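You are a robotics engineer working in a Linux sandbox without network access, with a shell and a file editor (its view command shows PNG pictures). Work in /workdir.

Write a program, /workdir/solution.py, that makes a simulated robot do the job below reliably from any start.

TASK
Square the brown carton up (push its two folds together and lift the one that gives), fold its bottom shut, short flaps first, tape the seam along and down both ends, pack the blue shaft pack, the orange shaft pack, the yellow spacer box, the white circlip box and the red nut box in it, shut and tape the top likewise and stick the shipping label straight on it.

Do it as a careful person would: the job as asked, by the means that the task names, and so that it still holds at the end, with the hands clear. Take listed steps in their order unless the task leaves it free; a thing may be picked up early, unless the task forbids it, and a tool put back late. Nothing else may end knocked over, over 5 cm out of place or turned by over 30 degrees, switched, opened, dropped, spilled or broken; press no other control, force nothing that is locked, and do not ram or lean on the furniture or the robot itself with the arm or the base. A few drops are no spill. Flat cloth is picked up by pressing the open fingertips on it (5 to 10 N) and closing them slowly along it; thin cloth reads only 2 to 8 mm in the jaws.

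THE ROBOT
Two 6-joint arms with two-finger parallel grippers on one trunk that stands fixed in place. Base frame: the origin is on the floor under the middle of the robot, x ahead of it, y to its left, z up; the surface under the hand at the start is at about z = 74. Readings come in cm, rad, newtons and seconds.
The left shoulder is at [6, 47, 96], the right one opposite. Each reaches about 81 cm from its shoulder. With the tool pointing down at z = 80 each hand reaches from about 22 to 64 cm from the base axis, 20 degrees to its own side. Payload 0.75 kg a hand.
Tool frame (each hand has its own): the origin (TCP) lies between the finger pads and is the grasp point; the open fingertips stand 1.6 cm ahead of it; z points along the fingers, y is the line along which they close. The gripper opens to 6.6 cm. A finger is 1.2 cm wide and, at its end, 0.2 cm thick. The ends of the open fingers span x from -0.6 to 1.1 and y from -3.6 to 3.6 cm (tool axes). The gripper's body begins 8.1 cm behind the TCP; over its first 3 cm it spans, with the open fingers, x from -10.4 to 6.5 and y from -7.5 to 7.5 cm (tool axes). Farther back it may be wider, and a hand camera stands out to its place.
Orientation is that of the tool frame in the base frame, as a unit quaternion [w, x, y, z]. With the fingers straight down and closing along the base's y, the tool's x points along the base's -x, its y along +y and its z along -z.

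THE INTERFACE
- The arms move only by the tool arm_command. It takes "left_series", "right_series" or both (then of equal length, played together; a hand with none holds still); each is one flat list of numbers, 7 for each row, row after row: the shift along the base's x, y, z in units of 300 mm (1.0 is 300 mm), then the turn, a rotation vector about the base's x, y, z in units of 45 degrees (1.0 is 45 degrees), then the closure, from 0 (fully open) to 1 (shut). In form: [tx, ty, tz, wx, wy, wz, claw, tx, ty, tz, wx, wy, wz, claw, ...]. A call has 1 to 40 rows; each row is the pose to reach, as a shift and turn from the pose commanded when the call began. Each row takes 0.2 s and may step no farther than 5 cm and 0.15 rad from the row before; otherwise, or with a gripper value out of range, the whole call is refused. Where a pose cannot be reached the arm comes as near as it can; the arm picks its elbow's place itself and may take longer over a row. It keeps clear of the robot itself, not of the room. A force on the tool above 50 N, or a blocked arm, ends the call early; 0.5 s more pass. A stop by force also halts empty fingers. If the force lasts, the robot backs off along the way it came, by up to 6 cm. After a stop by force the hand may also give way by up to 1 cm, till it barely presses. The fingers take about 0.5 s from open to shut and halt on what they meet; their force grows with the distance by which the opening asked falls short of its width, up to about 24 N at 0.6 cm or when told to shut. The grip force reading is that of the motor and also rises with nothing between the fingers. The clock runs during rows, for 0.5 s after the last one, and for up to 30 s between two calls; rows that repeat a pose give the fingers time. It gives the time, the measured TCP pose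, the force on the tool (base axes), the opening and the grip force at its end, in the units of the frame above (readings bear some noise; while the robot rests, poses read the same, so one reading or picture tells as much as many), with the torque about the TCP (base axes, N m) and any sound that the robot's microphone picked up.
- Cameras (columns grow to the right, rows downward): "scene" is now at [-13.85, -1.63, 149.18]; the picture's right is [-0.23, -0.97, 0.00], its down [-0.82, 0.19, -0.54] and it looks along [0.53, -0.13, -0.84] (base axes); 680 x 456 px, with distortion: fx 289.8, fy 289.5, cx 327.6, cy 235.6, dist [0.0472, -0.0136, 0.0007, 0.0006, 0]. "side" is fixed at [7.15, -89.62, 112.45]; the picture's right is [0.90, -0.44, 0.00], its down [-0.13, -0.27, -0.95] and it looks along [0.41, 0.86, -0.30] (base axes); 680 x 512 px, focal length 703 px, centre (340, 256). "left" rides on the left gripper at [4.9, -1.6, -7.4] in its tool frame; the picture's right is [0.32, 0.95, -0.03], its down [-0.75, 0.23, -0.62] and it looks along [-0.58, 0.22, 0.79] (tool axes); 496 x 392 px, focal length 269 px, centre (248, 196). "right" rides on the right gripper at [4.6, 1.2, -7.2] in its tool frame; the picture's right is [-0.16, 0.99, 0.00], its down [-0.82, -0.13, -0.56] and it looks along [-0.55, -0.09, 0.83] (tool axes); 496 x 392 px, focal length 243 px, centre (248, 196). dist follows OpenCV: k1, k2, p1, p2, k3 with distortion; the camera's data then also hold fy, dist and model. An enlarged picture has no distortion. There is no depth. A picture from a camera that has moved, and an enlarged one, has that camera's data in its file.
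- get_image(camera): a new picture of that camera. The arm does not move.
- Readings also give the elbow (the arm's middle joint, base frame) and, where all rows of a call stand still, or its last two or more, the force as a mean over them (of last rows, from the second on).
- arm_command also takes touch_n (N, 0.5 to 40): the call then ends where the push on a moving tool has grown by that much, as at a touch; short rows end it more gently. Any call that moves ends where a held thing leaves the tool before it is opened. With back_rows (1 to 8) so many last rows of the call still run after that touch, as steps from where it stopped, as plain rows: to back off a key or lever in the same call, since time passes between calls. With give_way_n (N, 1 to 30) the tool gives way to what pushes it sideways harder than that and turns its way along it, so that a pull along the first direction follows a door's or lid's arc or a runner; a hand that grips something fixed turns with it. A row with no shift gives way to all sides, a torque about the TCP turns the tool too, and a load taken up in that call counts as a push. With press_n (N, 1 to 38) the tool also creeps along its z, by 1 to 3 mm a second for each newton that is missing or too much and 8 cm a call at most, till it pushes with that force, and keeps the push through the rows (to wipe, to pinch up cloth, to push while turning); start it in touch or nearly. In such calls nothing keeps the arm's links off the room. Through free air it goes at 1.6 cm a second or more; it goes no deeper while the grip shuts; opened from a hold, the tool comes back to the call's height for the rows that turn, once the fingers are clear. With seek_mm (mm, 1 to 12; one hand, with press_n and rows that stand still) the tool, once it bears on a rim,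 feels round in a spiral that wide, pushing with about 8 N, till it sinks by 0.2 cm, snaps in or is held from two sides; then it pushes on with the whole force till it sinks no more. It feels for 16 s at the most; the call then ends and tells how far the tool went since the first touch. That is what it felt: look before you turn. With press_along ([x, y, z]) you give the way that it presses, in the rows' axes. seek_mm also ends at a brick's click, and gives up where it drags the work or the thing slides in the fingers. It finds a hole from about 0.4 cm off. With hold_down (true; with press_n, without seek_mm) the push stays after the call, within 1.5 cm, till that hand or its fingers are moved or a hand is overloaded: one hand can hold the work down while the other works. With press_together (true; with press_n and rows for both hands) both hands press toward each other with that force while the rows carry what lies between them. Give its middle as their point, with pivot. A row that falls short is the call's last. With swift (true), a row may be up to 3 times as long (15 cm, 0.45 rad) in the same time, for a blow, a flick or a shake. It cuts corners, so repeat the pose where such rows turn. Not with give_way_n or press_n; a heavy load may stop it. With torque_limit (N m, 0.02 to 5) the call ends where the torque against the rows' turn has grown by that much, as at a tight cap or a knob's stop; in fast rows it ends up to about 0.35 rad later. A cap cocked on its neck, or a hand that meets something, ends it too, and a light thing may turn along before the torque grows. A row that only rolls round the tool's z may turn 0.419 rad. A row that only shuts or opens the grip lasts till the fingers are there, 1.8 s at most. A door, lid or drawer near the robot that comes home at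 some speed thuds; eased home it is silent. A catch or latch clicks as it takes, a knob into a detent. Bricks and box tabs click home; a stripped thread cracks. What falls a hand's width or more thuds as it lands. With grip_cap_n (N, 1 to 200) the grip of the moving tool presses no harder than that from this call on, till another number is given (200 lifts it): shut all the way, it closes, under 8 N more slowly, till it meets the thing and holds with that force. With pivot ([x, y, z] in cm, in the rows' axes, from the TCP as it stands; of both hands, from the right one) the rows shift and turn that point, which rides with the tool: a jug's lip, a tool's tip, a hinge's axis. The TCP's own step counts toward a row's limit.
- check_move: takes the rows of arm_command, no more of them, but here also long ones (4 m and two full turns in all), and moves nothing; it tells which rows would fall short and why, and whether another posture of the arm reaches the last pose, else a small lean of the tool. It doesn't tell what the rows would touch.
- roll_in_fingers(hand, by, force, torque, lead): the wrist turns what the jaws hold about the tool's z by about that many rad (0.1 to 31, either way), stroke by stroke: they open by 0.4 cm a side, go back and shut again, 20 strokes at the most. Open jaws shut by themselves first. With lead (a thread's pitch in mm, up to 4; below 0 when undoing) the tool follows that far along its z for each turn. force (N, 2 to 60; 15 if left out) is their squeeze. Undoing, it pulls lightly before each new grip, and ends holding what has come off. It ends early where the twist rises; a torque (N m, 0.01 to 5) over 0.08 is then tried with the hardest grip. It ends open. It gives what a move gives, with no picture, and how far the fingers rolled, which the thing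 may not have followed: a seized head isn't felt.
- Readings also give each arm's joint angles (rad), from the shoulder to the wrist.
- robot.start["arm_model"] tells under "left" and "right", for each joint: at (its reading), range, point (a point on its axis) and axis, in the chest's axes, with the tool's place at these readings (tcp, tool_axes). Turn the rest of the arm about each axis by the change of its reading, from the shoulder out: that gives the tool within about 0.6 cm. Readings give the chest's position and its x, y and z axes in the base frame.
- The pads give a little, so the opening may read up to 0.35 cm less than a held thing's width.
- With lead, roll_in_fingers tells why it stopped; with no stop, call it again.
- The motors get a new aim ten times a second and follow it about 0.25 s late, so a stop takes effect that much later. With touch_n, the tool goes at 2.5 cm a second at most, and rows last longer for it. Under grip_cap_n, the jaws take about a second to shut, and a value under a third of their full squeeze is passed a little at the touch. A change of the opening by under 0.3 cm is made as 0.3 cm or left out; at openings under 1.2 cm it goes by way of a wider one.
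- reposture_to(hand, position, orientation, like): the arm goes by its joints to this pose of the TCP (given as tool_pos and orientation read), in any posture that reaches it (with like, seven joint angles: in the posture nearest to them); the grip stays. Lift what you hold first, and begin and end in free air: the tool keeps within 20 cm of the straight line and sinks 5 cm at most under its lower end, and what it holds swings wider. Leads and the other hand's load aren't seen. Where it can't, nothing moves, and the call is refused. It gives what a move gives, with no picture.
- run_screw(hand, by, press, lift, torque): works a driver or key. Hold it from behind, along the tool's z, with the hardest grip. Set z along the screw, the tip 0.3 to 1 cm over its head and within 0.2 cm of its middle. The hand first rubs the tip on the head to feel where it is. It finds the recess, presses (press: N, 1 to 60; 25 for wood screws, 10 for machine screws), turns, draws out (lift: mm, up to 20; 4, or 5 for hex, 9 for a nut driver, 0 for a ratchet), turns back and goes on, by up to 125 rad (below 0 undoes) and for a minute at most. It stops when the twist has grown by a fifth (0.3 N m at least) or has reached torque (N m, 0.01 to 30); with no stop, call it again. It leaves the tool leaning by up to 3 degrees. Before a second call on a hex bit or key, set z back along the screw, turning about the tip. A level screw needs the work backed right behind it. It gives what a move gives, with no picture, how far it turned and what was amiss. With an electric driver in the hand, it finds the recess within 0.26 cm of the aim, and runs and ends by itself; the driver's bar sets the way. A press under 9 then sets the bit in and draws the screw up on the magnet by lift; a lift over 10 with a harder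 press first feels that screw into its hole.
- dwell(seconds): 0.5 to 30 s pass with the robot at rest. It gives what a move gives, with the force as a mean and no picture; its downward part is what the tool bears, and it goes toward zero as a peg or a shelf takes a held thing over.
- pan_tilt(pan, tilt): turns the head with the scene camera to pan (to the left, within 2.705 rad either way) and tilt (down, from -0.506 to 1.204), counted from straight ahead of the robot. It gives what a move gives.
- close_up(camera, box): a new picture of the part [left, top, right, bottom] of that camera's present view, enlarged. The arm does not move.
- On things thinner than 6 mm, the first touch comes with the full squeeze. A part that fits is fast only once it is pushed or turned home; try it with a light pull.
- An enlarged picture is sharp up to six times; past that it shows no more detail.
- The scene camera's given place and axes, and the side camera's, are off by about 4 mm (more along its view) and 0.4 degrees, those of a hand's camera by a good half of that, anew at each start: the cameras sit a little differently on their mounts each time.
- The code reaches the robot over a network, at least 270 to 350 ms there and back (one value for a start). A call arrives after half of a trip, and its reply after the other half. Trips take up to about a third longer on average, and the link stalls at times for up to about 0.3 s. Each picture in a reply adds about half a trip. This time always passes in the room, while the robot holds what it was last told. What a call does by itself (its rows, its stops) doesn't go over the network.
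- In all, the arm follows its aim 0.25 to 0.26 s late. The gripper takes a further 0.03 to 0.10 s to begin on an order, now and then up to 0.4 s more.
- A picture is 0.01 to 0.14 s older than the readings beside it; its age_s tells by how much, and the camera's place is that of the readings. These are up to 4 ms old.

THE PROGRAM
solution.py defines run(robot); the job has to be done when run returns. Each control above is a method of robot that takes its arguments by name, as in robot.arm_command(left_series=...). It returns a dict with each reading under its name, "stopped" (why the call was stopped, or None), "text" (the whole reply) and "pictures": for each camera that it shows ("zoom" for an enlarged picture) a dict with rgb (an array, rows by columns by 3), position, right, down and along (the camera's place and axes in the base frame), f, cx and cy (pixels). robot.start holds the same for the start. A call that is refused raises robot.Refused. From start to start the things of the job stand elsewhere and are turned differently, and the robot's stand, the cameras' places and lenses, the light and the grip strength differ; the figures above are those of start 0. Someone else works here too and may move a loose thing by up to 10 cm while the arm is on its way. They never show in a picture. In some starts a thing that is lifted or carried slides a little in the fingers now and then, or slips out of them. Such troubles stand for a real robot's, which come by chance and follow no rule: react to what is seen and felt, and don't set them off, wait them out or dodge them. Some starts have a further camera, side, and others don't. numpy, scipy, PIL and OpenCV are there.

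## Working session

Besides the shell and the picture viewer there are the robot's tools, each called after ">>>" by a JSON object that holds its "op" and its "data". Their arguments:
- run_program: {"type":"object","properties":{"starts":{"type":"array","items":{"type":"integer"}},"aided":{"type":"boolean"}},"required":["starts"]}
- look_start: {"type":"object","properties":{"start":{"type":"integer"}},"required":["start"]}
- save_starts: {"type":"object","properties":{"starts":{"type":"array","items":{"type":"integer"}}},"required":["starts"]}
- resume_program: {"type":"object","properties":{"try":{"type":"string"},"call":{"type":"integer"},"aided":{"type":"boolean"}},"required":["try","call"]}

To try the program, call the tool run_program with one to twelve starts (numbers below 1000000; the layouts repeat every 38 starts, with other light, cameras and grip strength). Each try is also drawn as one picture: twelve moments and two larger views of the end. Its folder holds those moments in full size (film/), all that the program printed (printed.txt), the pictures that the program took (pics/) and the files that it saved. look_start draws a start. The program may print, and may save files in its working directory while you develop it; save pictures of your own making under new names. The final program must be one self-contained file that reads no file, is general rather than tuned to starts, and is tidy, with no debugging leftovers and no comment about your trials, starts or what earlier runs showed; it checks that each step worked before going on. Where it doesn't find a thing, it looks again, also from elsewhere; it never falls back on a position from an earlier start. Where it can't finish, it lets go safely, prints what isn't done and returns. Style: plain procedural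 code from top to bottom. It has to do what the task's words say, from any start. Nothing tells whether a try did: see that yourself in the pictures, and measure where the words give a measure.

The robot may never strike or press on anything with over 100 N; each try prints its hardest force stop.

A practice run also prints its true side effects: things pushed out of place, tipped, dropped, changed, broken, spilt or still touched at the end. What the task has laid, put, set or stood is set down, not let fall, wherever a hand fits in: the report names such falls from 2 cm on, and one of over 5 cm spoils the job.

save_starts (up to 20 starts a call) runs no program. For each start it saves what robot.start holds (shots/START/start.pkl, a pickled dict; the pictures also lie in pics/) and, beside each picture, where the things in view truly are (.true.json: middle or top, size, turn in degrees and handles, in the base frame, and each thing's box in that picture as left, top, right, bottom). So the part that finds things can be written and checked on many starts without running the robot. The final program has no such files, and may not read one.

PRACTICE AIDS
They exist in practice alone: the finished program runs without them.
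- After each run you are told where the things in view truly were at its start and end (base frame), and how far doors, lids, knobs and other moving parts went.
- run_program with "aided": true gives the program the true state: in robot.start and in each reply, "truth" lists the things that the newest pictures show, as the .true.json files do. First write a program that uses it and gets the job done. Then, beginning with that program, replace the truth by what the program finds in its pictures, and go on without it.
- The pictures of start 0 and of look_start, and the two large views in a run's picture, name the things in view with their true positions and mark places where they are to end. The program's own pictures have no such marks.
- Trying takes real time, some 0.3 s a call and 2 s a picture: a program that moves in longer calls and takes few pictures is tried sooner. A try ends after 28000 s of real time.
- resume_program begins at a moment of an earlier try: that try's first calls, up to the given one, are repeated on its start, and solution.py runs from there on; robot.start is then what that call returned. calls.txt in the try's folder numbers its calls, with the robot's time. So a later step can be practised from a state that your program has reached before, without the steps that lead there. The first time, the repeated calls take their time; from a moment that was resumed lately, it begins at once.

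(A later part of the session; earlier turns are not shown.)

```bash
cd /workdir && cat prog/f_square.py prog/g_carry.py prog/h_shut.py prog/dev.py exp/f6.py
```

```text
# ------------------------------------------------------------------ squaring the carton

END, FLANK = HALF_LENGTH + BOARD / 2, HALF_WIDTH + BOARD / 2   # from the carton's middle to its walls
CARTON_HALF = np.array([HALF_LENGTH + BOARD, HALF_WIDTH + BOARD, HINGE_HEIGHTS[0] + BOARD / 2])
AT_WORK = (CARTON, *HANDS)                                     # what hands that work on the carton may come near


def fit_carton(blocks, guesses, spread):
    """Fits blocks(numbers) to a new picture of the carton. The numbers begin with x, y and yaw."""
    def shape(numbers):
        return as_parts(blocks(numbers))

    for border in (5, 14):
        view = look_closely(np.vstack([part for guess in guesses for part in shape(guess)]), border)
        hidden = hidden_part(view)
        numbers, agreement, seen = max((fit_outline(view, edge_pixels(mask, hidden), hidden, shape, guesses, np.array(spread))
                                        for mask in colour_masks(view, "brown")), key=lambda fit: fit[1] * fit[2])
        dev_view("carton", view, parts=shape(numbers), guesses=guesses)  # dev
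        note("carton fit", numbers, agreement, seen); angles()  # dev
        if agreement > 0.7 and seen > 0.3:
            solids[CARTON] = blocks(numbers)
            return numbers
        shifts = [np.pad(shift, (0, len(spread) - 3)) for shift in itertools.product(range(-9, 10, 3), range(-9, 10, 3), (-15, 0, 15))]
        guesses = [guess + shift for guess in guesses[:3] for shift in shifts]
    raise Trouble("the carton is not as expected")


def lying_frame(x, y, yaw, corner_angle, tilt=0.0):
    """Middle and axes of the carton while it lies on a long wall with its left fold at x, y."""
    axes = turn(Z, yaw) @ turn(Y, -tilt) @ turn(X, 90)
    return [x, y, world["table"] + MAT + BOARD] + axes @ (HALF_LENGTH * X + HALF_WIDTH * heading(corner_angle)), axes


def see_lying(fold, u, likely_angles, tilts=(0,)):
    """Gives the lying carton's left fold, its u and the angle at that fold."""
    x, y, yaw, angle, _ = fit_carton(lambda n: carton_blocks(*lying_frame(*n), OPEN, OPEN, n[3]),
                                     [np.array([*fold[:2], yaw_of(u), angle, tilt]) for tilt in tilts for angle in likely_angles],
                                     [2, 2, 8, 15, 0.3 + max(tilts)])
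    things[CARTON] = (*lying_frame(x, y, yaw, angle), CARTON_HALF)
    return np.array([x, y, fold[2]]), heading(yaw), angle


def slanted(tip, toward, slant, swivel, opening=0.0):
    """A pose whose fingers lean toward a level direction, swivelled about Z, with the camera on that side."""
    toward = turn(Z, swivel) @ toward
    return tip, tool(lean(toward, slant), x=toward), opening


def slants_and_swivels(slants):
    return sorted(itertools.product(slants, (0, 20, -20, 40)), key=lambda pair: abs(pair[0] - slants[0]) + abs(pair[1]) / 2)


def raise_fold(fold, u, angle, left_depth, right_depth):
    """Pushes the folds together and lifts the right one upright. Gives the left fold's new place, or None if it did not give.

    The carton opens only if both fingertips push close to the creases, which the depths under these aim at.
    """
    others = [block for name in solids if name != CARTON for block in solids[name]]
    overhang = np.array([fold + out * (Z - u) + side * np.cross(Z, u) for out in range(12) for side in range(-13, 14, 2)])
    slide = next((way for way in (0, 2, 4) if gap_to(overhang + way * u, others).min() > 1.5), 6)

    def stop(way, up, turned):
        return slanted(fold + (way - 0.7) * u + (up - left_depth) * Z, u, *turned)

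    def lifter(way, up, angle, slant):
        c, s = cos_sin(angle)
        tip = fold + (way + 2 * HALF_LENGTH + 2 * HALF_WIDTH * c + 0.3 + 0.5 * s) * u + (up + 2 * HALF_WIDTH * s - right_depth - 0.4 * s) * Z
        return slanted(tip, -u, np.interp(angle, [24, 90], [slant, 22]), 0, 3.3)

    near_work = (*AT_WORK, "table")
    turned = roomiest("left", slants_and_swivels((20, 16, 25, 30, 36)),
                      lambda *turned: [stop(way, up, turned) for way, up in ((-1, 6), (-1, 0), (slide, 1), (slide - 3, 6))], near_work)
    slant, = roomiest("right", [(22,), (18,), (14,), (10,)], lambda slant: [lifter(1.5, up, angle, slant) for up in (6, 0)], near_work)
    travel("left", [stop(-1, 6, turned), stop(slide, 0, turned)])
    travel("right", [lifter(1.5, 6, angle, slant), lifter(0, 0, angle, slant), lifter(slide, 0, 90, slant)])
    move(left=[stop(-1, 2, turned)], right=[lifter(1.5, 2, angle, slant)])
    if length(see_lying(fold, u, [angle])[0] - fold) > 0.6:
        return None
    move(step=0.6, left=[stop(way, 0, turned) for way in (-0.5, 0, 0)], right=[lifter(way, 0, angle, slant) for way in (1.4, 0.9, -0.1)])
    for force in (15, 23, 30):
        exert(left=force * u, right=-force * u)
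        note("push", force, pose_now("left")[0][2] - fold[2], pose_now("right")[0][2] - fold[2] - 0.56)  # dev
        if sum((pose_now(hand)[0] - pose_sent(hand)[0]) @ u * SIDE[hand] for hand in HANDS) > 1.8:
            break
        move(step=0.5, right=[lifter(0, 0, angle + 14, slant)])
        if see_lying(fold, u, angle + np.array([14, 0, 7, 22]), (0, 5))[2] > angle + 7:
            move(step=1, push={"left": 4 * u, "right": -4 * u}, left=[stop(0, 0, turned)], right=[lifter(0, 0, angle + 22, slant)])
            move(step=1, push={"left": 2 * u, "right": -2 * u}, left=[stop(0, 0, turned)],
                 right=[lifter(0, 0, rising, slant) for rising in np.linspace(angle + 28, 88, 10)])
            move(step=1, left=[stop(way, 1.2, turned) for way in (0, slide)], right=[lifter(way, 0, 88, slant) for way in (0, slide)])
            move(push={"left": 0 * u}, left=[stop(slide - 1.5, 2, turned), stop(slide - 3, 6, turned)])
            return fold + slide * u
    move(step=0.5, push=dict.fromkeys(HANDS, 0 * u), left=[stop(0, 0, turned)], right=[lifter(0, 0, angle + 3, slant)])
    move(left=[stop(-1, up, turned) for up in (1, 6)], right=[lifter(1.5, up, angle, slant) for up in (1, 6)])
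    return None


def fold_past_upright(fold, u, angle):
    """Presses on the upper wall and draws it as far to the left as it goes, so that the creases set."""
    def on_top(angle, up, slant, swivel):
        c, s = cos_sin(angle)
        return slanted(fold + (4 + 2 * HALF_WIDTH * c) * u + (2 * HALF_WIDTH * s + BOARD + 0.3 + up) * Z, -u, -slant, swivel, 5)

    turned = roomiest("left", slants_and_swivels((18, 26, 34, 42, 50)),
                      lambda *turned: [on_top(*row, *turned) for row in ((min(angle, 90), 4), (angle, 0), (135, 0))], AT_WORK)
    travel("left", [on_top(angle, 4, *turned), on_top(135, 0, *turned)])
    move(step=1, left=[on_top(angle, 0, *turned)])
    exert(left=-9 * Z)
    move(push={"right": 0 * Z}, right=[shifted("right", 4 * u + Z)])
    move(step=0.8, left=[on_top(leaning, 0, *turned) for leaning in np.linspace(angle, 135, 10)])
    ask("dwell", seconds=25)
    see_lying(fold, u, (135,)); show("over", ["left"])  # dev
    move(step=0.8, push={"left": -3 * Z}, left=[on_top(leaning, 0, *turned) for leaning in np.linspace(130, 90, 9)])
    move(step=1, push={"left": 0 * Z}, left=[on_top(90, 4, *turned)])


def square_up():
    """Opens the flat carton, and folds it on past upright until it stays square."""
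    middle, axes, _ = find(CARTON)
    fold, u, angle = (middle - 21.5 * axes[:, 0]) * FLAT + (world["table"] + MAT + BOARD) * Z, axes[:, 0], 2.0
    for depths in ((0.5, 0.35), (0.5, 0.5), (0.35, 0.15), (0.7, 0.6), (0.2, 0.3), (0.5, 0.0), (0.7, 0.8)):
        opened = fold if angle > 70 else raise_fold(fold, u, angle, *depths)
        if opened is not None:
            fold, u, angle = see_lying(opened, u, (88, 60, 2))
            if angle > 70:
                fold_past_upright(fold, u, angle)
        for hand in HANDS:
            park(hand)
        fold, u, angle = see_lying(fold, u, (90, 60, 2, 30, 75, 105))
        if abs(angle - 90) < 6:
            return
    raise Trouble("the carton does not stay square")
# ------------------------------------------------------------------ carrying the carton

def standing_frame(x, y, yaw):
    """Middle and axes of the standing carton: on its open flaps or, once it is turned over, on its bottom."""
    return np.array([x, y, world["table"] + MAT + (HINGE_HEIGHTS[0] + FLAP if world["lower flaps"] == OPEN else CARTON_HALF[2])]), turn(Z, yaw)


def see_standing(*likely_flaps):
    """Looks at the standing carton; gives its middle, u and w, and notes the angles of its upper flaps."""
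    middle, axes, _ = things[CARTON]
    numbers = fit_carton(lambda n: carton_blocks(*standing_frame(*n[:3]), np.minimum(n[4:], 92), world["lower flaps"], n[3]),
                         [np.array([*middle[:2], yaw_of(axes[:, 0]), 90, *flaps]) for flaps in likely_flaps or [world["upper flaps"]]],
                         [2, 2, 8, 3 if world["lower flaps"] == OPEN else 0.5, 12, 12, 12, 12])
    things[CARTON] = middle, axes, _ = (*standing_frame(*numbers[:3]), CARTON_HALF)
    world["upper flaps"] = np.minimum(numbers[4:], 90)
    return middle, axes[:, 0], axes[:, 1]


def come_to_carton(plan):
    """Takes hands to the start of the routes that plan() gives as {hand: poses}; anew if the carton was moved meanwhile."""
    for _ in range(4):
        routes, (middle, axes, half) = plan(), things[CARTON]
        for hand in routes:
            travel(hand, routes[hand])
        if axes[2, 2] > 0.5:
            see_standing()
        else:
            see_lying(middle - HALF_LENGTH * axes[:, 0], axes[:, 0], [90])
        if length(corners_of(*things[CARTON]) - corners_of(middle, axes, half)).max() < 0.8:
            return routes
    raise Trouble("the carton does not keep still")


def along(routes, first, last, **how):
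    """Moves the hands along a stretch of {hand: poses}."""
    move(**how, **{hand: poses[first:last] for hand, poses in routes.items()})


def on_short_flap(hand, middle, axes, pitch, inward, back=0.0, opening=0.0):
    """The pose in which a hand pinches the upper short flap on its side, clear of the far flap."""
    flap = turn(Y, -SIDE[hand] * inward)
    fingers = flap @ turn(X, -pitch) @ tool(-Z, x=-Y)
    tip = [-SIDE[hand] * END, np.interp(pitch, [0, 25, 37, 49], [0, 3, 1.8, 0]), HINGE_HEIGHTS[1]] + 4.9 * flap[:, 2]
    return middle + axes @ (tip + back * fingers[:, 2] / fingers[2, 2]), axes @ fingers, opening


def carrying_route(hand, goal, lift, pitch, inward):
    """Poses that come at a short flap, lift the carton, stand it at the goal and leave it."""
    middle, axes, _ = things[CARTON]
    start, tilt = np.array([*middle[:2], yaw_of(axes[:, 0])]), 90 * (axes[2, 2] < 0.5)
    frames = [(middle + lift * Z, axes)]
    for t in np.linspace(0.1, 1, 10):
        place, level = standing_frame(*(start + t * (goal - start)))
        c, s = cos_sin(tilt * (1 - t))
        frames.append((place + (lift + CARTON_HALF[1] * s + (HINGE_HEIGHTS[0] + FLAP) * (c - 1)) * Z, level @ turn(X, tilt * (1 - t))))
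    return ([on_short_flap(hand, middle, axes, pitch, inward, back, 5.8) for back in (4.6, 0)]
            + [on_short_flap(hand, *frame, pitch, inward) for frame in frames + [standing_frame(*goal)]]
            + [on_short_flap(hand, *standing_frame(*goal), angle, inward, back, 4.5) for angle, back in ((pitch, 0), (min(pitch, -10), 5.5))])


def carry_by_flaps(goal, lift=1.5, bearing=0.0):
    """Takes the lying or standing carton by its short flaps and stands it at the goal (x, y, yaw)."""
    best_pitch = 25 if things[CARTON][1][2, 2] < 0.5 else -5
    grips = sorted(itertools.product(range(-29, 50, 6), (10, 16, 4)), key=lambda grip: abs(grip[0] - best_pitch) + 3 * abs(grip[1] - 10))

    def route_of(hand):
        return carrying_route(hand, goal, lift, *roomiest(hand, grips, lambda *grip: carrying_route(hand, goal, lift, *grip), AT_WORK))

    routes = come_to_carton(lambda: {hand: route_of(hand) for hand in HANDS})
    along(routes, 1, 2)
    set_jaws(0, HANDS)
    show("pinch")  # dev
    along(routes, 2, 3, step=0.4, push=dict.fromkeys(HANDS, bearing * Z))
    along(routes, 3, -3, step=1.5, swing=5)
    show("carried"); look("scene"); angles()  # dev
    along(routes, -3, -2, step=0.4, push=dict.fromkeys(HANDS, 0 * Z))
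    along(routes, -2, -1, hold=2)
    along(routes, -1, None)
    things[CARTON] = (*standing_frame(*goal), CARTON_HALF)
    solids[CARTON] = carton_blocks(*standing_frame(*goal), world["upper flaps"], world["lower flaps"])
# ------------------------------------------------------------------ folding the flaps

def on_carton(tip, fingers, opening):
    """A pose that is given in the carton's own frame."""
    middle, axes, _ = things[CARTON]
    return middle + axes @ tip, axes @ fingers, opening


def behind_left_flap(angle, back=0.0, up=0.0):
    """The left hand's pose with its fingertips on the outside of the left flap, clear of the near flap's way."""
    tip = [-END - back, 3, HINGE_HEIGHTS[3] + up] + turn(Y, angle) @ [-0.7, 0, 4.5]
    return on_carton(tip, tool(lean(X, 50), x=-Z), 0)


def astride_near_flap(roll, opening, up, back=0.0, aside=3.2):
    """The right hand's pose with one finger outside the near flap and the other, whose place is given, over the right flap."""
    fingers = turn(Y, 62) @ turn(Z, -roll) @ tool(-Z, x=X)
    return on_carton([END - 4 + back, -aside, HINGE_HEIGHTS[1] + up] + opening / 2 * fingers[:, 1], fingers, opening)


def on_long_flap(hand, side, angle, opening, up=0.0):
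    """A pose with one fingertip on the outside of the far (side 1) or near (-1) flap, and the other inward of it."""
    fingertip = [-SIDE[hand] * 8.5, side * FLANK, HINGE_HEIGHTS[0] + 0.4 + up] + turn(X, side * angle) @ [0, side * 0.3, 5.7]
    return on_carton(fingertip - side * opening / 2 * Y, tool(lean(SIDE[hand] * X, 45), x=-Z), opening)


def short_flap_routes():
    aside = 5 - 6 * np.tan(np.radians(np.clip(world["upper flaps"][0], -25, 10)))
    return {"left": [behind_left_flap(-20, 3), behind_left_flap(-20, 1)] + [behind_left_flap(angle) for angle in (0, 22, 45, 70, 97)],
            "right": [astride_near_flap(15, 6.6, up, back, aside) for up, back in ((4, 9.5), (4, 7.5), (4, 4.7), (4, 3), (3.6, 1.3), (2.2, 0))]
            + [astride_near_flap(roll, 6.6, -0.8, 0, np.interp(roll, [15, 45], [4.5, 3.2])) for roll in (15, 30, 45, 60, 75)]}


def fold_near_flap_over_short_ones():
    """Folds both short flaps in and the near flap over them; the left hand stays on the near flap."""
    routes = come_to_carton(short_flap_routes)
    along(routes, 1, 7, step=0.8)
    show("shorts"); look("scene"); angles()  # dev
    move(step=1, right=routes["right"][7:])
    move(step=0.3, hold=1, right=[astride_near_flap(75, 2.8, -0.8)])
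    move(step=1.2, left=[behind_left_flap(97, 1, 1.2), behind_left_flap(97, 7, 3)])
    show("forked", ["right"])  # dev
    see_standing((68, 88, world["upper flaps"][2], 88), (5, 80, world["upper flaps"][2], 50))
    route = [on_long_flap("left", -1, angle, 0, up) for angle, up in ((55, 4), (55, 0), (67, 0), (78, 0), (90, 0))]
    travel("left", route)
    move(left=route[1:2])
    move(step=0.4, hold=1, right=[astride_near_flap(75, 5, -0.3)])
    move(step=1, right=[astride_near_flap(75, 5, up, back) for up, back in ((0.4, 0), (0.6, 4), (1.0, 8))])
    look("scene"); angles("out")  # dev
    move(step=0.6, left=route[2:])
    exert(left=-10 * Z)


def fold_far_flap():
    """Folds the far flap down beside the near one; the left hand stays and holds both."""
    start = world["upper flaps"][2]
    route = [on_long_flap("right", 1, start - 22, 5, 5)] + [on_long_flap("right", 1, angle, 5) for angle in np.linspace(start - 22, 90, 9)]
    travel("right", route)
    move(step=1, right=route[1:])
    exert(right=-10 * Z)
    see_standing(SHUT, (90, 90, start, 90))
    move(step=0.7, push={"left": 0 * Z}, left=[shifted("left", 1.5 * Z)])
    move(step=0.7, left=[on_long_flap("left", -1, 90, 5, up) for up in (1.5, 1.5, 1.5, 0)])
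    exert(left=-10 * Z)
    move(step=1, push={"right": 0 * Z}, right=[shifted("right", 4 * Z)])


def fold_shut():
    """Folds the short flaps in and the long ones over them. The left hand stays and holds these down."""
    see_standing()
    fold_near_flap_over_short_ones()
    see_standing((90, 90, world["upper flaps"][2], 90), (35, 85, world["upper flaps"][2], 85))
    fold_far_flap()
    park("right")
    see_standing(SHUT, (45, 90, 90, 90), (90, 90, 45, 90))
    show("held", ["left"])  # dev


# ---- dev only
import pickle, base64, json, builtins, time, traceback, zlib
np.set_printoptions(precision=2, suppress=True, linewidth=220)
DEV = {'n': 0, 'truth': {}, 'clock': 0}
_log = open('log.txt', 'w'); _jl = open('joints.txt', 'w')
def _f(a):
    if isinstance(a, (float, np.floating)): return f'{a:.2f}'
    if isinstance(a, dict): return '{' + ' '.join(f'{k}:{_f(v)}' for k, v in a.items()) + '}'
    if isinstance(a, (list, tuple)): return '(' + ' '.join(_f(v) for v in a) + ')'
    return str(a)
def note(*a): builtins.print(DEV['n'], *map(_f, a), file=_log, flush=True)
def dev_reply(control, r):
    DEV['n'] += 1; DEV['clock'] = r.get('clock', DEV['clock'])
    for t in r.get('truth') or []: DEV['truth'][t['name']] = dict(t, n=DEV['n'])
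    if control not in ('get_image', 'close_up', 'pan_tilt'):
        extra = [l[:170] for l in r['text'].split('\n') if l and not l.startswith(('clock', 'left_', 'right_', 'chest', 'head', 'left joints', 'right joints', 'stops so far'))]
        if extra: note('!', extra)
def dev_moved(hand, row, stop, options):
    builtins.print(json.dumps([DEV['n'], hand, list(row), list(joints_now(hand)), list(reading(hand, 'wrist_force')), bool(stop), bool(arms[hand]['exact']), bool(arms[hand]['holds'])]), file=_jl, flush=True)
    if np.abs(joints_now(hand) - row[6:12]).max() > 0.3 and not stop: note('OFF POSTURE', hand, joints_now(hand), row[6:12])
def dev_unreachable(hand, cut):
    o = postures_for(hand, cut[0], cut[1]); m = joint_margin(o); k = m.max(1).argmin()
    note('UNREACHABLE', hand, 'now', arms[hand]['joints'], 'worst', k, len(o), cut[0][k], o[k, 0], o[k, 1], 'first', o[0, 0], 'last', o[-1, 0])
def dev_state(): return dict(arms=arms, world=world, solids=solids, things=things, DEV=DEV, link={k: v for k, v in link.items() if k != 'robot'})
def ckpt(name=''):
    pickle.dump(dev_state(), open(f"state_{DEV['n']}.pkl", 'wb')); note('CKPT', name, 't', DEV['clock'], 'cpu', time.process_time())
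def dev_resume(robot):
    s = pickle.loads(zlib.decompress(base64.b64decode(STATE)))
    for k, v in s.items(): globals()[k].update(v)
    link['robot'] = robot
    if not things:
        old = dict(solids); solids.clear()
        for n, b in old.items():
            if n != 'feeder': note_place(n, b)
def dev_view(tag, view, **more):
    v = dict(view); v['rgb'] = cv2.imencode('.png', view['rgb'])[1]
    pickle.dump(dict(tag=tag, view={k: x for k, x in v.items() if k == 'rgb' or np.size(x) < 50}, **dev_state(), **more), open(f"view_{DEV['n']:04d}_{tag}.pkl", 'wb'))
def show(tag='', hands=HANDS):
    for h in hands:
        p, R = pose_now(h); pc, Rc, _ = pose_sent(h)
        note(tag, h[0], 'p', p, 'dp', p - pc, 'dR', np.degrees(vector_of(R @ Rc.T)).round(1), 'F', reading(h, 'wrist_force'), 'w', reading(h, 'width'))
def angles(tag=''):
    T = DEV['truth']; c = T.get('brown carton')
    if c: note(tag, 'carton', c['centre'], c['yaw'], c['tilt'], '' if c['n'] == DEV['n'] else '(old)', {k[13:].replace(' flap', '').replace('bottom', 'B').replace('top', 'T').replace(' ', ''): str(t['now']) for k, t in sorted(T.items()) if 'now' in t and t['n'] == DEV['n'] and min(abs(t['now']), abs(t['now'] - 90)) > 1.5})
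def dev_main(robot, job):
    try:
        if STATE: dev_resume(robot)
        for t in robot.start.get('truth') or []: DEV['truth'][t['name']] = dict(t, n=DEV['n'])
        job(robot)
    except Exception as e:
        note('CRASH', type(e).__name__, str(e)[:250], [f'{f.name}:{f.lineno}' for f in traceback.extract_tb(e.__traceback__)][1:])
        if 'Rb' in str(type(robot)): raise
    ckpt('end')
def dev_spotted(name, view, fit):
    t = DEV['truth'].get(name.replace('white ship', 'ship')); m, ax, half = things[name]; e = ''
    if t and t['n'] == DEV['n']:
        c = np.array(t['centre']) + (8 * heading(t['yaw']) + 0.3 * Z if name == CARTON else 0); d = m - c
        e = ('err', d - DEV.get('gauge', 0), round((yaw_of(ax[:, 0]) - t['yaw'] + 45) % 90 - 45, 1))
        if name == CARTON and world['table felt'] and 'gauge' not in DEV: DEV['gauge'] = d
    if world['table felt']: note('spotted', name, view['camera'], fit[0], fit[1], m, round(yaw_of(ax[:, 0]), 1), *e)
def job(robot):
    if not STATE: wake_up(robot); survey(); ckpt('surveyed')
    square_up(); ckpt('square')
    P, W = np.array([35, -4, -90]), np.array([39, -15, -60])
    carry_by_flaps(P); see_standing(); ckpt('up')
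    carry_by_flaps(W, 0.8); see_standing(); ckpt('W')
    fold_shut()
```

```bash
cd /workdir && cat prog/b_look.py prog/c_outline.py prog/d_things.py prog/e_calibrate.py
```

```text
# ------------------------------------------------------------------ cameras

def as_view(picture, camera):
    """A picture with its camera's place and axes (columns: right, down, along) as reported."""
    return {"rgb": np.ascontiguousarray(picture["rgb"], np.uint8), "camera": camera,
            "place": np.array(picture["position"], float),
            "axes": np.array([picture["right"], picture["down"], picture["along"]], float).T,
            "focal": np.array([picture["f"], picture.get("fy", picture["f"])], float),
            "centre": np.array([picture["cx"], picture["cy"]], float) - 0.5,
            "dist": picture.get("dist", [0] * 5), "joints": {hand: joints_now(hand) for hand in HANDS},
            "openings": {hand: float(reading(hand, "width")) for hand in HANDS}}


def camera_pose(view, correction=None):
    """Where a view's camera is, and its axes, by the calibration."""
    hand = view["camera"]
    if hand in HANDS:
        tip, axes = arm_points(hand, view["joints"][hand])[:2]
        read_tip, read_axes = arm_points(hand, view["joints"][hand], AS_BUILT)[:2]
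        return tip + axes @ read_axes.T @ (view["place"] - read_tip), axes @ read_axes.T @ view["axes"]
    correction = world["camera"] if correction is None else correction
    return view["place"] + correction[:3], matrix_of(correction[3:]) @ view["axes"]


def project(view, points, pose=None):
    """Pixels (column, row) of points, and their depths."""
    place, axes = pose or camera_pose(view)
    local = (points - place) @ axes
    depth = np.maximum(local[..., 2], 0.5)
    x, y = local[..., 0] / depth, local[..., 1] / depth
    k1, k2, p1, p2, k3 = view["dist"]
    r2 = np.minimum(x * x + y * y, 2.5)
    radial = 1 + r2 * (k1 + r2 * (k2 + r2 * k3))
    bent = np.stack([x * radial + 2 * p1 * x * y + p2 * (r2 + 2 * x * x), y * radial + p1 * (r2 + 2 * y * y) + 2 * p2 * x * y], -1)
    return bent * view["focal"] + view["centre"], depth


def look(camera):
    view = as_view(ask("get_image", camera=camera)["pictures"][camera], camera)
    if camera == "scene":
        world["overview"] = dict(view, rgb=None, shape=view["rgb"].shape)
    return view


def look_closely(points, border):
    """An enlarged scene picture that takes in the points and a border round them."""
    overview = world["overview"]
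    size = np.array(overview["shape"][1::-1], float)
    pixels, depths = project(overview, np.reshape(points, (-1, 3)))
    span = np.ptp(pixels, axis=0) + 2 * border * overview["focal"] / depths.min()
    span = size * np.clip((span / size).max(), 1 / 6, 1)
    corner = np.clip((pixels.min(0) + pixels.max(0) - span) / 2, 0, size - span)
    box = [int(round(value)) for value in (*corner, *(corner + span))]
    return as_view(ask("close_up", camera="scene", box=box)["pictures"]["zoom"], "scene")
# ------------------------------------------------------------------ outlines in pictures

# Hue range and the ranges of saturation to try, both of log(red / green) and log(green / blue).
COLOURS = {"brown": (25, 80, [(0.17, 1.2), (0.2, 0.68)]), "blue": (-170, -100, [(0.25, 2), (0.38, 2)]),
           "orange": (22, 60, [(0.45, 2), (0.62, 2)]), "yellow": (62, 100, [(0.4, 2), (0.62, 2)]),
           "red": (-25, 27, [(0.3, 2), (0.45, 2)])}


def colour_logs(view, blur=0.8):
    """Logarithms of the colours, with the camera's colour cast taken out."""
    logs = np.log(cv2.GaussianBlur(view["rgb"].astype(np.float32), (0, 0), blur) + 8)
    if view["camera"] not in world["casts"]:
        pale = logs[(np.ptp(logs, axis=2) < 0.3) & (logs.max(2) < 5.5)]
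        pale = pale[pale.mean(1) > np.percentile(pale.mean(1), 95) - 0.8]
        world["casts"][view["camera"]] = np.median(pale - pale.mean(1, keepdims=True), 0)
    return logs - world["casts"][view["camera"]]


def colour_masks(view, colour):
    """Several masks, from generous to strict, of what has this colour."""
    logs = colour_logs(view)
    warm, yellow = logs[..., 0] - logs[..., 1], logs[..., 1] - logs[..., 2]
    hue, saturation, light = np.degrees(np.arctan2(yellow, warm)), np.hypot(warm, yellow), logs.mean(2)
    if colour == "white":
        brightest = np.percentile(light, 99.7)
        masks = [(saturation < 0.25) & (light > brightest - less) for less in (0.62, 0.5, 0.4, 0.31, 0.23, 0.16, 0.1)]
    else:
        low, high, ranges = COLOURS[colour]
        masks = [(hue > low) & (hue < high) & (saturation > least) & (saturation < most) for least, most in ranges]
    return [cv2.medianBlur(mask.astype(np.uint8), 3) for mask in masks]


def pixels_per_cm(view, point):
    return view["focal"][0] / project(view, np.asarray(point))[1]


def point_at(view, pixel, height):
    """Where the line of sight through a pixel of an undistorted picture comes to this height."""
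    place, axes = camera_pose(view)
    ray = axes @ np.append((pixel - view["centre"]) / view["focal"], 1)
    return place + ray * (height - place[2]) / min(ray[2], -1e-3)


def silhouette(view, parts):
    """Mask of a shape that is given as a list of convex parts, each by its corners."""
    mask = np.zeros(view["rgb"].shape[:2], np.uint8)
    for part in parts:
        cv2.fillConvexPoly(mask, cv2.convexHull(np.int32(16 * project(view, part)[0].clip(-9999, 9999))), 1, shift=4)
    return mask


def hidden_part(view, screens=()):
    """Mask of the picture's rim and of what the robot and the given convex parts may cover."""
    platform = [np.array([[x, y, 83.5] for x in (8, 18) for y in (-62, 62)])] * (view["camera"] == "scene")
    hidden = cv2.dilate(silhouette(view, [*screens, *platform]), np.ones((9, 9), np.uint8))
    cv2.rectangle(hidden, (0, 0), hidden.shape[::-1], 1, 6)
    for hand in HANDS:
        middles, radii = arm_balls(hand, view["joints"][hand][None], view["openings"][hand], loaded=False)
        upper_arm = np.linspace(shoulder(hand), arm_points(hand, view["joints"][hand])[3], 6)
        pixels, depths = project(view, np.vstack([middles[0], upper_arm]))
        for pixel, depth, radius in zip(pixels, depths, 1.15 * np.r_[radii, [5] * 6] + 0.4):
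            if depth > 1.3 * radius:
                cv2.circle(hidden, np.int32(pixel).tolist(), int(radius * view["focal"][0] / depth), 1, -1)
    return hidden > 0


def outline_gaps(view, pose, parts, pixels):
    """How many pixels outside a shape's outline each of the pixels lies."""
    gaps = []
    for part in parts:
        corners = project(view, part, pose)[0]
        corners = corners[cv2.convexHull(corners.astype(np.float32), returnPoints=False)[:, 0]]
        normals = unit((np.roll(corners, -1, 0) - corners) @ [[0, -1], [1, 0]] + 1e-12)
        gaps.append((pixels @ normals.T - (corners * normals).sum(1)).max(1))
    return np.min(gaps, 0)


def edge_pixels(mask, hidden):
    """The visible pixels on a mask's outer edges, and their outward directions."""
    contours = cv2.findContours(mask, cv2.RETR_EXTERNAL, cv2.CHAIN_APPROX_NONE)[0]
    contours = [contour for contour in contours if len(contour) > 20]
    filled = cv2.GaussianBlur(cv2.drawContours(np.zeros(mask.shape, np.float32), contours, -1, 1, -1), (0, 0), 1.5)
    pixels = np.vstack([np.zeros((0, 2), int)] + [contour[:, 0] for contour in contours])
    columns, rows = pixels[~hidden[pixels[:, 1], pixels[:, 0]]].T
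    outward = unit(1e-9 - np.stack(np.gradient(filled)[::-1], -1)[rows, columns])
    return np.column_stack([columns, rows]) + outward / 2, outward


def fit_outline(view, edges, hidden, shape, guesses, spread):
    """Fits shape(numbers) to edges, from the best of the guesses on, which hold to about spread.

    Gives the numbers, the share of the shape's visible outline that the edges confirm, and that share of its whole outline.
    """
    pose, middle = camera_pose(view), np.vstack(shape(guesses[0])).mean(0)
    scale = pixels_per_cm(view, middle)
    pixels, outward = (part[::max(1, int(0.2 * scale))] for part in edges)

    def matching(numbers, reach):
        gaps, beyond = outline_gaps(view, pose, shape(numbers), np.vstack([pixels, pixels + outward])).reshape(2, -1)
        return pixels[(np.abs(gaps) < reach * scale + 1) & (beyond - gaps > 0.8)]

    def misfit(steps, near, reach):
        gaps = outline_gaps(view, pose, shape(guess + steps * spread), near) / (0.3 * reach * scale)
        return np.r_[np.sign(gaps) * np.sqrt(np.log1p(gaps ** 2)), steps]

    guess = np.array(max(guesses, key=lambda numbers: len(matching(numbers, 1.5))), float)
    steps = np.zeros(len(guess))
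    for reach in (3.0, 1.0, 0.4):
        steps = least_squares(misfit, steps, args=(matching(guess + steps * spread, reach), reach), max_nfev=12, ftol=1e-3).x
    numbers = guess + steps * spread
    own = silhouette(view, shape(numbers))
    whole, visible = (edge_pixels(own, part)[0] for part in (np.zeros_like(hidden), hidden))
    confirmed = (cKDTree(edges[0]).query(visible)[0] < 0.17 * scale + 1).sum()
    return numbers, confirmed / (len(visible) + 1), confirmed / (len(whole) + 1)
# ------------------------------------------------------------------ finding the things

PACKS = ("blue shaft pack", "orange shaft pack")
BOXES = ("yellow spacer box", "white circlip box", "red nut box")
CARTON, GUN, LABEL = "brown carton", "red tape gun", "white shipping label"
HALF_SIZES = {**dict.fromkeys(PACKS, (12.3, 1.5, 1.4)), **dict.fromkeys(BOXES, (3.72, 2.5, 1.87)),
              CARTON: (21.5, 13.1, 0.77), GUN: (15.35, 6.25, 2.9), LABEL: (5.7, 3.8, 0.01)}
FEEDER_HEIGHT = 7.5
WORK_AREA = (np.array([49.0, -14.0, 78.0]), np.eye(3), np.array([30.0, 72.0, 9.0]))
HALF_LENGTH, HALF_WIDTH, BOARD, FLAP = 13.5, 8.0, 0.4, 8.0   # the carton's inside, its board and its flaps
HINGE_HEIGHTS = (5.1, 4.7, 5.1, 4.7)                         # above the walls' middle: near, right, far and left flap
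OPEN, SHUT = (0, 0, 0, 0), (90, 90, 90, 90)                  # the angles of these flaps
MAT = 0.2
GUN_HUB = np.array([3.95, 1.05, 0.0])


def carton_blocks(middle, axes, upper, lower, corner_angle=90.0):
    """Each wall with its upper and its lower flap; upper and lower give the flaps' angles."""
    slant, blocks = heading(corner_angle), []
    for k, (along, hinge) in enumerate(zip((X, slant, -X, -slant), HINGE_HEIGHTS)):
        half, out = (HALF_LENGTH, HALF_WIDTH)[k % 2], np.array([along[1], -along[0], 0])
        centre = (-HALF_WIDTH * slant, HALF_LENGTH * X, HALF_WIDTH * slant, -HALF_LENGTH * X)[k] + BOARD / 2 * out
        blocks.append((centre, [along, out, Z], [half, BOARD / 2, hinge]))
        for up, angle in ((Z, upper[k]), (-Z, lower[k])):
            c, s = cos_sin(angle)
            blocks.append((centre + hinge * up + (FLAP / 2 - 0.1) * (c * up - s * out), [along, c * out + s * up, c * up - s * out],
                           [half - 0.3, BOARD / 2, FLAP / 2 + 0.1]))
    return [(middle + axes @ centre, axes @ np.transpose(rows), np.array(half)) for centre, rows, half in blocks]


def as_parts(blocks):
    return [corners_of(*block) for block in blocks]


def gun_blocks(middle, axes):
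    """The tape gun's handle, head and roll. Its x points to its head."""
    blocks = [([-8.15, -1.8, 0], 0, [6.6, 1.5, 1.3]), ([12, -3.6, 0], 0, [3.7, 2.8, 2.9])]
    blocks += [(GUN_HUB, yaw, [5.4, 2.2, 2.9]) for yaw in (0, 45, 90, 135)]
    return [(middle + axes @ centre, axes @ turn(Z, yaw), np.array(half)) for centre, yaw, half in blocks]


def gun_parts(middle, axes):
    """The tape gun's red parts: its handle and the hub of its roll."""
    rim = np.array([heading(angle) for angle in range(0, 360, 20)])
    handle = [[x, -1.8 + i * y, j * z] for x in (-14.7, -1.6) for y, z in ((1.5, 0.8), (1.0, 1.3)) for i in (-1, 1) for j in (-1, 1)]
    return [middle + np.array(part) @ axes.T for part in (handle, GUN_HUB + 2.5 * Z + 3.75 * rim)]


def as_block(name, numbers):
    """Middle, axes and half sizes of a thing on the table, from its x, y, yaw, scale and extra height."""
    x, y, yaw, scale, lift = numbers
    half = scale * np.array(HALF_SIZES[name])
    return np.array([x, y, world["table"] + lift + (FEEDER_HEIGHT if name == LABEL else half[2])]), turn(Z, yaw), half


def looks_of(name, block):
    """The shapes that a thing's colour may take. Of a white box, any side may be as dark as the table."""
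    middle, axes, _ = block
    corners = corners_of(*block)
    if name == CARTON:
        return [as_parts(carton_blocks(middle, axes @ turn(X, 90), OPEN, OPEN, 2.0))]
    if name == GUN:
        return [gun_parts(middle, axes)]
    if name == "white circlip box":
        return [[corners[[1, 3, 5, 7] + feet]] for feet in ([0, 2, 4, 6], [], [0, 2], [0, 4])]
    return [[corners]]


def sightings(name, view):
    """Fits of a thing to each patch of its colour in the work area: (merit, agreement, share seen, numbers)."""
    hidden = hidden_part(view, as_parts(solids.get(CARTON, []) if name != CARTON else []))
    spread = np.array([3, 3, 30, 0.03 if name in BOXES else 1e-4, 1e-4 if world["table felt"] else 1.0])
    anchor = np.vstack(looks_of(name, as_block(name, [0, 0, 0, 1, 0]))[0][:1 if name == GUN else None]).mean(0)
    others = [block for other in PACKS + BOXES + (LABEL,) if other != name for block in solids.get(other, [])]
    for mask in colour_masks(view, name.split()[0]):
        edges = edge_pixels(mask, hidden)
        for contour in cv2.findContours(mask, cv2.RETR_EXTERNAL, cv2.CHAIN_APPROX_SIMPLE)[0]:
            if cv2.contourArea(contour) < 100:
                continue
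            spot = point_at(view, np.array(cv2.minAreaRect(contour)[0]), anchor[2])
            area = cv2.contourArea(cv2.convexHull(contour)) / pixels_per_cm(view, spot) ** 2
            if not 5 < area < 12 * np.prod(HALF_SIZES[name][:2]) or gap_to(spot, [WORK_AREA]) > 0 or gap_to(spot, others) < 0.5:
                continue
            guesses = [[*(spot - turn(Z, yaw) @ anchor)[:2], yaw, 1, 0] for yaw in range(-180, 180, 12)]
            if name in things and gap_to(spot, [things[name]]) < 1:
                guesses.append([*things[name][0][:2], yaw_of(things[name][1][:, 0]), 1, 0])
            for k in range(len(looks_of(name, as_block(name, guesses[0])))):
                numbers, agreement, seen = fit_outline(view, edges, hidden, lambda n: looks_of(name, as_block(name, n))[k], guesses, spread)
                yield agreement ** 2 * seen * area ** 0.15, agreement, seen, numbers


def note_place(name, block):
    things[name] = middle, axes, _ = block
    solids[name] = gun_blocks(middle, axes) if name == GUN else [block]
    if name == LABEL:
        solids[name].append((middle + axes @ [2.6, 0, -FEEDER_HEIGHT / 2], axes, np.array([6, 6, FEEDER_HEIGHT / 2])))


def spotted(name, view, least_seen):
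    """Looks for a thing in one view and, if enough of its outline shows, notes where it is."""
    fits = [fit for fit in sightings(name, view) if fit[1] > 0.7 and fit[2] > least_seen]
    dev_view("spot_" + name.split()[0] + name.split()[-1], view)  # dev
    if not fits:
        note("not spotted", name, view["camera"])  # dev
        return False
    numbers = max(fits, key=lambda fit: fit[0])[3]
    if name != GUN and heading(numbers[2]) @ (X if name == LABEL else -Y) < 0:
        numbers[2] += 180
    note_place(name, as_block(name, numbers))
    dev_spotted(name, view, max(fits, key=lambda fit: fit[0])[1:])  # dev
    return True


def look_around(pan=-0.15):
    """Turns the head to the work area and gives views of its left, middle and right part."""
    ask("pan_tilt", pan=pan, tilt=0.85)
    look("scene")
    middle, axes, half = WORK_AREA
    return [look_closely(corners_of(middle + y * Y, axes, [half[0] - 4, half[1] - 42, 0]), 0) for y in (0, 40, -40)]


def searched_out(name, views):
    """Looks closely at the likeliest patches in wide views until one of them is the thing."""
    fits = sorted((fit for view in views for fit in sightings(name, view)), key=lambda fit: -fit[0])
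    tried = []
    for block in (as_block(name, fit[3]) for fit in fits):
        if len(tried) < 4 and all(length(block[0] - place) > 6 for place in tried):
            tried.append(block[0])
            if spotted(name, look_closely(corners_of(*block), 5), 0.6):
                return True
    return False


def peek(hand, target):
    """Brings a hand's camera above a point and gives its view, or None where the arm cannot get there."""
    away = unit((target - shoulder(hand)) * FLAT)
    for back, height, angle in itertools.product((4, 10, 16), (20, 27), (-15, 0, 15)):
        pose = (target - back * away + height * Z, tool(lean(away, angle), x=-away), FULL_OPENING)
        if room_along(hand, [pose]) > 3:
            travel(hand, [pose])
            return look(hand)
    return None


def find(name):
    """Finds a thing on the table, where it was last seen or elsewhere, and gives its middle, axes and half sizes."""
    if name in things and spotted(name, look_closely(corners_of(*things[name]), 5), 0.6):
        return things[name]
    free_hands = [hand for hand in HANDS if not arms[hand]["holds"]]
    spots = [things[name][0]] if name in things else []
    for pan in (-0.15, 0.1):
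        for spot in spots:
            hand = min(free_hands, key=lambda hand: length(spot - shoulder(hand)))
            view = peek(hand, spot)
            if view and spotted(name, view, 0.5):
                return things[name]
        for hand in free_hands:
            park(hand)
        if searched_out(name, look_around(pan)):
            return things[name]
        spots = [np.array([x, y, world["table"]]) for y in (35, 8, -18, -45) for x in (32, 60)]
    raise Trouble(f"the {name} is not to be found")
# ------------------------------------------------------------------ calibration

FINGER_END = np.array([[0.09 + 0.47 * i, 3.37 + 0.09 * j, 0] for i in (-1, 1) for j in (-1, 1)])
FINGER_SHAPE = np.vstack([FINGER_END, [[-0.9, 3.3, -3], [0.5, 3.3, -3], [-1.55, 4.8, -3], [1.2, 4.8, -3]]])
ARM_SPREAD = np.r_[np.radians([0.8, 0.35, 0.35, 2.5, 2, 2]), 0.55, 0.3, 0.12, np.radians([0.25, 0.25])]
CAMERA_SPREAD = np.r_[0.35, 0.35, 0.45, np.radians([0.35, 0.35, 0.35])]


def showing_postures(hand, overview, count):
    """Postures that show the fingertips to the scene camera against something light, and that tell most about the arm."""
    chance, n = np.random.default_rng(count), 4000
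    tips = chance.uniform([24, -22, 9], [60, 60, 28], (n, 3)) * [1, SIDE[hand], 1] + world["table"] * Z
    sight = unit(tips - overview["place"])
    z = unit(chance.normal(size=(n, 3)) - 0.7 * Z)
    y = unit(np.cross(z, 0.5 * chance.normal(size=(n, 3)) - sight))
    options = postures_for(hand, tips, np.stack([np.cross(y, z), y, z], -1))
    joints = options[np.arange(n), np.abs(options[..., 3]).argmin(1)]
    light = cv2.erode(cv2.blur(overview["rgb"].max(2), (3, 3)), np.ones((15, 15), np.uint8))
    pixels = project(overview, tips + 3.3 * np.array([y, -y]))[0].astype(np.float32)
    backdrop = cv2.remap(light, pixels, None, cv2.INTER_NEAREST).min(0)
    middles, radii = arm_balls(hand, joints, FULL_OPENING)
    body = (middles - tips[:, None])[:, 2 * len(FINGER_BALLS):]
    aside = length(body - np.minimum(body @ sight[..., None], 0) * sight[:, None]) - radii[2 * len(FINGER_BALLS):]
    usable = ((joint_margin(joints) > 0.2) & (np.abs((z * sight).sum(1)) < 0.6) & (np.abs((y * sight).sum(1)) < 0.55)
              & (z[:, 2] < 0.1) & (backdrop > 0.8 * np.percentile(backdrop, 70)) & (aside.min(1) > 4.5))
    usable[usable] = clearance(hand, joints[usable], FULL_OPENING) > 5
    joints, across = joints[usable], np.eye(3) - sight[usable, :, None] * sight[usable, None]

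    def as_seen(calibration):
        points, axes = arm_points(hand, joints, calibration)[:2]
        return (across @ (points[..., None] + axes[..., 1:2] * [3.3, -3.3])).reshape(len(joints), 6)

    rates = np.stack([as_seen(change) - as_seen(AS_BUILT) for change in np.diag(ARM_SPREAD)], -1) / 0.07
    lessons, known, chosen = np.swapaxes(rates, 1, 2) @ rates, np.eye(len(ARM_SPREAD)), []
    for _ in range(count):
        gains = np.linalg.slogdet(known + lessons)[1]
        gains[chosen] = 0
        chosen.append(gains.argmax())
        known += lessons[chosen[-1]]
    return list(joints[chosen])


def fingertip_sights(hand):
    """Pictures the fingers open and shut. Gives planes through the camera that touch the open fingertips: (joints, finger, normal)."""
    views = {arms[hand]["opening"] > 3: look_closely(pose_sent(hand)[0], 7)}
    set_jaws(0 if True in views else FULL_OPENING, [hand])
    views[arms[hand]["opening"] > 3] = look_closely(pose_sent(hand)[0], 7)
    view = views[True]
    change = colour_logs(view).max(2) - colour_logs(views[False]).max(2)
    dark = cv2.medianBlur(np.uint8(change - np.median(change) < -0.22), 3) > 0
    tip, axes = arm_points(hand, view["joints"][hand])[:2]
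    scale, centre = pixels_per_cm(view, tip), project(view, tip)[0]
    reach = int(6 * scale)
    window = dict(view, rgb=np.zeros((2 * reach + 1,) * 2), centre=view["centre"] - centre + reach)
    fingers = silhouette(window, [tip + FINGER_SHAPE * [1, finger, 1] @ axes.T for finger in (-1, 1)]).astype(np.float32)
    ring = cv2.dilate(fingers, np.ones((int(1.4 * scale),) * 2, np.uint8)) - fingers
    grid = np.moveaxis(np.indices(dark.shape)[::-1], 0, -1)
    match = cv2.filter2D(dark.astype(np.float32), -1, fingers / fingers.sum() - ring / ring.sum()) * (length(grid - centre) < 4 * scale)
    dev_view("tips" + hand, view, dark=np.packbits(dark), match=match.max())  # dev
    if match.max() < 0.45:
        return []
    sights = []
    for finger in (-1, 1):
        end, root = project(view, tip + np.array([[0, 3.3 * finger, 0], [0, 3.45 * finger, -1]]) @ axes.T)[0]
        around = length(grid - (end + grid.reshape(-1, 2)[match.argmax()] - centre)) < 1.2 * scale
        patches = cv2.connectedComponents(np.uint8(dark & around))[1]
        pixels = grid[(patches > 0) & (np.bincount(patches.ravel())[patches] > 30)]
        for angle in (-45, 45) if len(pixels) else ():
            normal = turn(Z, angle)[:2, :2] @ unit(end - root)
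            farthest = ((pixels - view["centre"]) @ normal).max() + 0.5
            sights.append((view["joints"][hand], finger, unit(np.append(normal * view["focal"], -farthest))))
    return sights


def fit_calibration(overview, sights):
    """Sets the calibration of the arms and the scene camera from the sights; gives for each hand how many of them it explains."""
    spread = np.r_[ARM_SPREAD, ARM_SPREAD, CAMERA_SPREAD]
    columns = {hand: [np.array(column) for column in zip(*sights[hand])] for hand in HANDS if sights[hand]}

    def misses(steps):
        arms["left"]["calibration"], arms["right"]["calibration"], world["camera"] = np.split(steps * spread, [11, 22])
        place, camera_axes = camera_pose(overview)
        found = {}
        for hand, (joints, fingers, normals) in columns.items():
            tips, axes = arm_points(hand, joints)[:2]
            corners = tips[:, None] + (FINGER_END * (X + Z + fingers[:, None, None] * Y)) @ np.swapaxes(axes, 1, 2)
            found[hand] = ((corners - place) @ camera_axes * normals[:, None]).sum(-1).max(1)
        return found

    def misfit(steps, tolerance):
        off = np.concatenate([[], *misses(steps).values()]) / tolerance
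        return np.r_[2 * np.sign(off) * np.sqrt(np.log1p(off ** 2)), steps]

    steps = np.zeros(len(spread))
    for tolerance in (0.5, 0.12):
        steps = least_squares(misfit, steps, args=(tolerance,)).x
    left_over = misses(steps)
    note("calibration", {h: (len(e), np.median(np.abs(e)) * 10, int((np.abs(e) > 0.15).sum())) for h, e in left_over.items()}, steps.round(1))  # dev
    return {hand: (np.abs(left_over.get(hand, [])) < 0.15).sum() for hand in HANDS}


def calibrate():
    """Finds where the fingertips truly are for given joint readings, as the scene camera sees them."""
    overview = look("scene")
    sights, explained = {hand: [] for hand in HANDS}, dict.fromkeys(HANDS, 0)
    for count in (12, 6, 7):
        for hand in (hand for hand in HANDS if explained[hand] < 38):
            postures = showing_postures(hand, overview, count)
            while postures:
                postures.sort(key=lambda joints: -np.abs(joints - arms[hand]["joints"]).max())
                travel_to_posture(hand, postures.pop(), arms[hand]["opening"])
                sights[hand] += fingertip_sights(hand)
            park(hand)
        explained = fit_calibration(overview, sights)
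        if min(explained.values()) >= 38:
            return
    raise Trouble("the scene camera does not make out the fingertips")


def feel_table():
    """Finds the table's height by a light touch on the flat carton, beside its left fold."""
    middle, axes, half = find(CARTON)
    spot, fingers = middle - 19.5 * axes[:, 0] + 0.7 * Z, tool(lean(axes[:, 0], 40), x=-Z)
    travel("left", [(spot + 6 * Z, fingers, 0), (spot - 2 * Z, fingers, 0)])
    move(left=[(spot + 1.5 * Z, fingers, 0)])
    for depth in (0.6, 1.1, 1.6, 2.1):
        move(step=0.5, hold=1, left=[(spot - depth * Z, fingers, 0)])
        height = pose_now("left")[0][2]
        show("touch", ["left"])  # dev
        if height > spot[2] - depth + 0.55:
            world.update({"table": height - 1.45, "table felt": True})
            note("table", world["table"], "by size", middle[2] - half[2])  # dev
            move(left=[(spot + 8 * Z, fingers, 0)])
            park("left")
            return
    raise Trouble("the carton is not felt where it is seen")


def survey():
    """Finds all things roughly, calibrates clear of them, and then finds them exactly."""
    solids["back of the table"] = [([102, 0, 90], np.eye(3), [25, 100, 25])]
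    things = (CARTON, LABEL, GUN, *PACKS, *sorted(BOXES, key=lambda name: "white" in name))
    views = look_around()
    for name in things:
        if not searched_out(name, views):
            find(name)
    calibrate()
    feel_table()
    for name in things:
        find(name)
```

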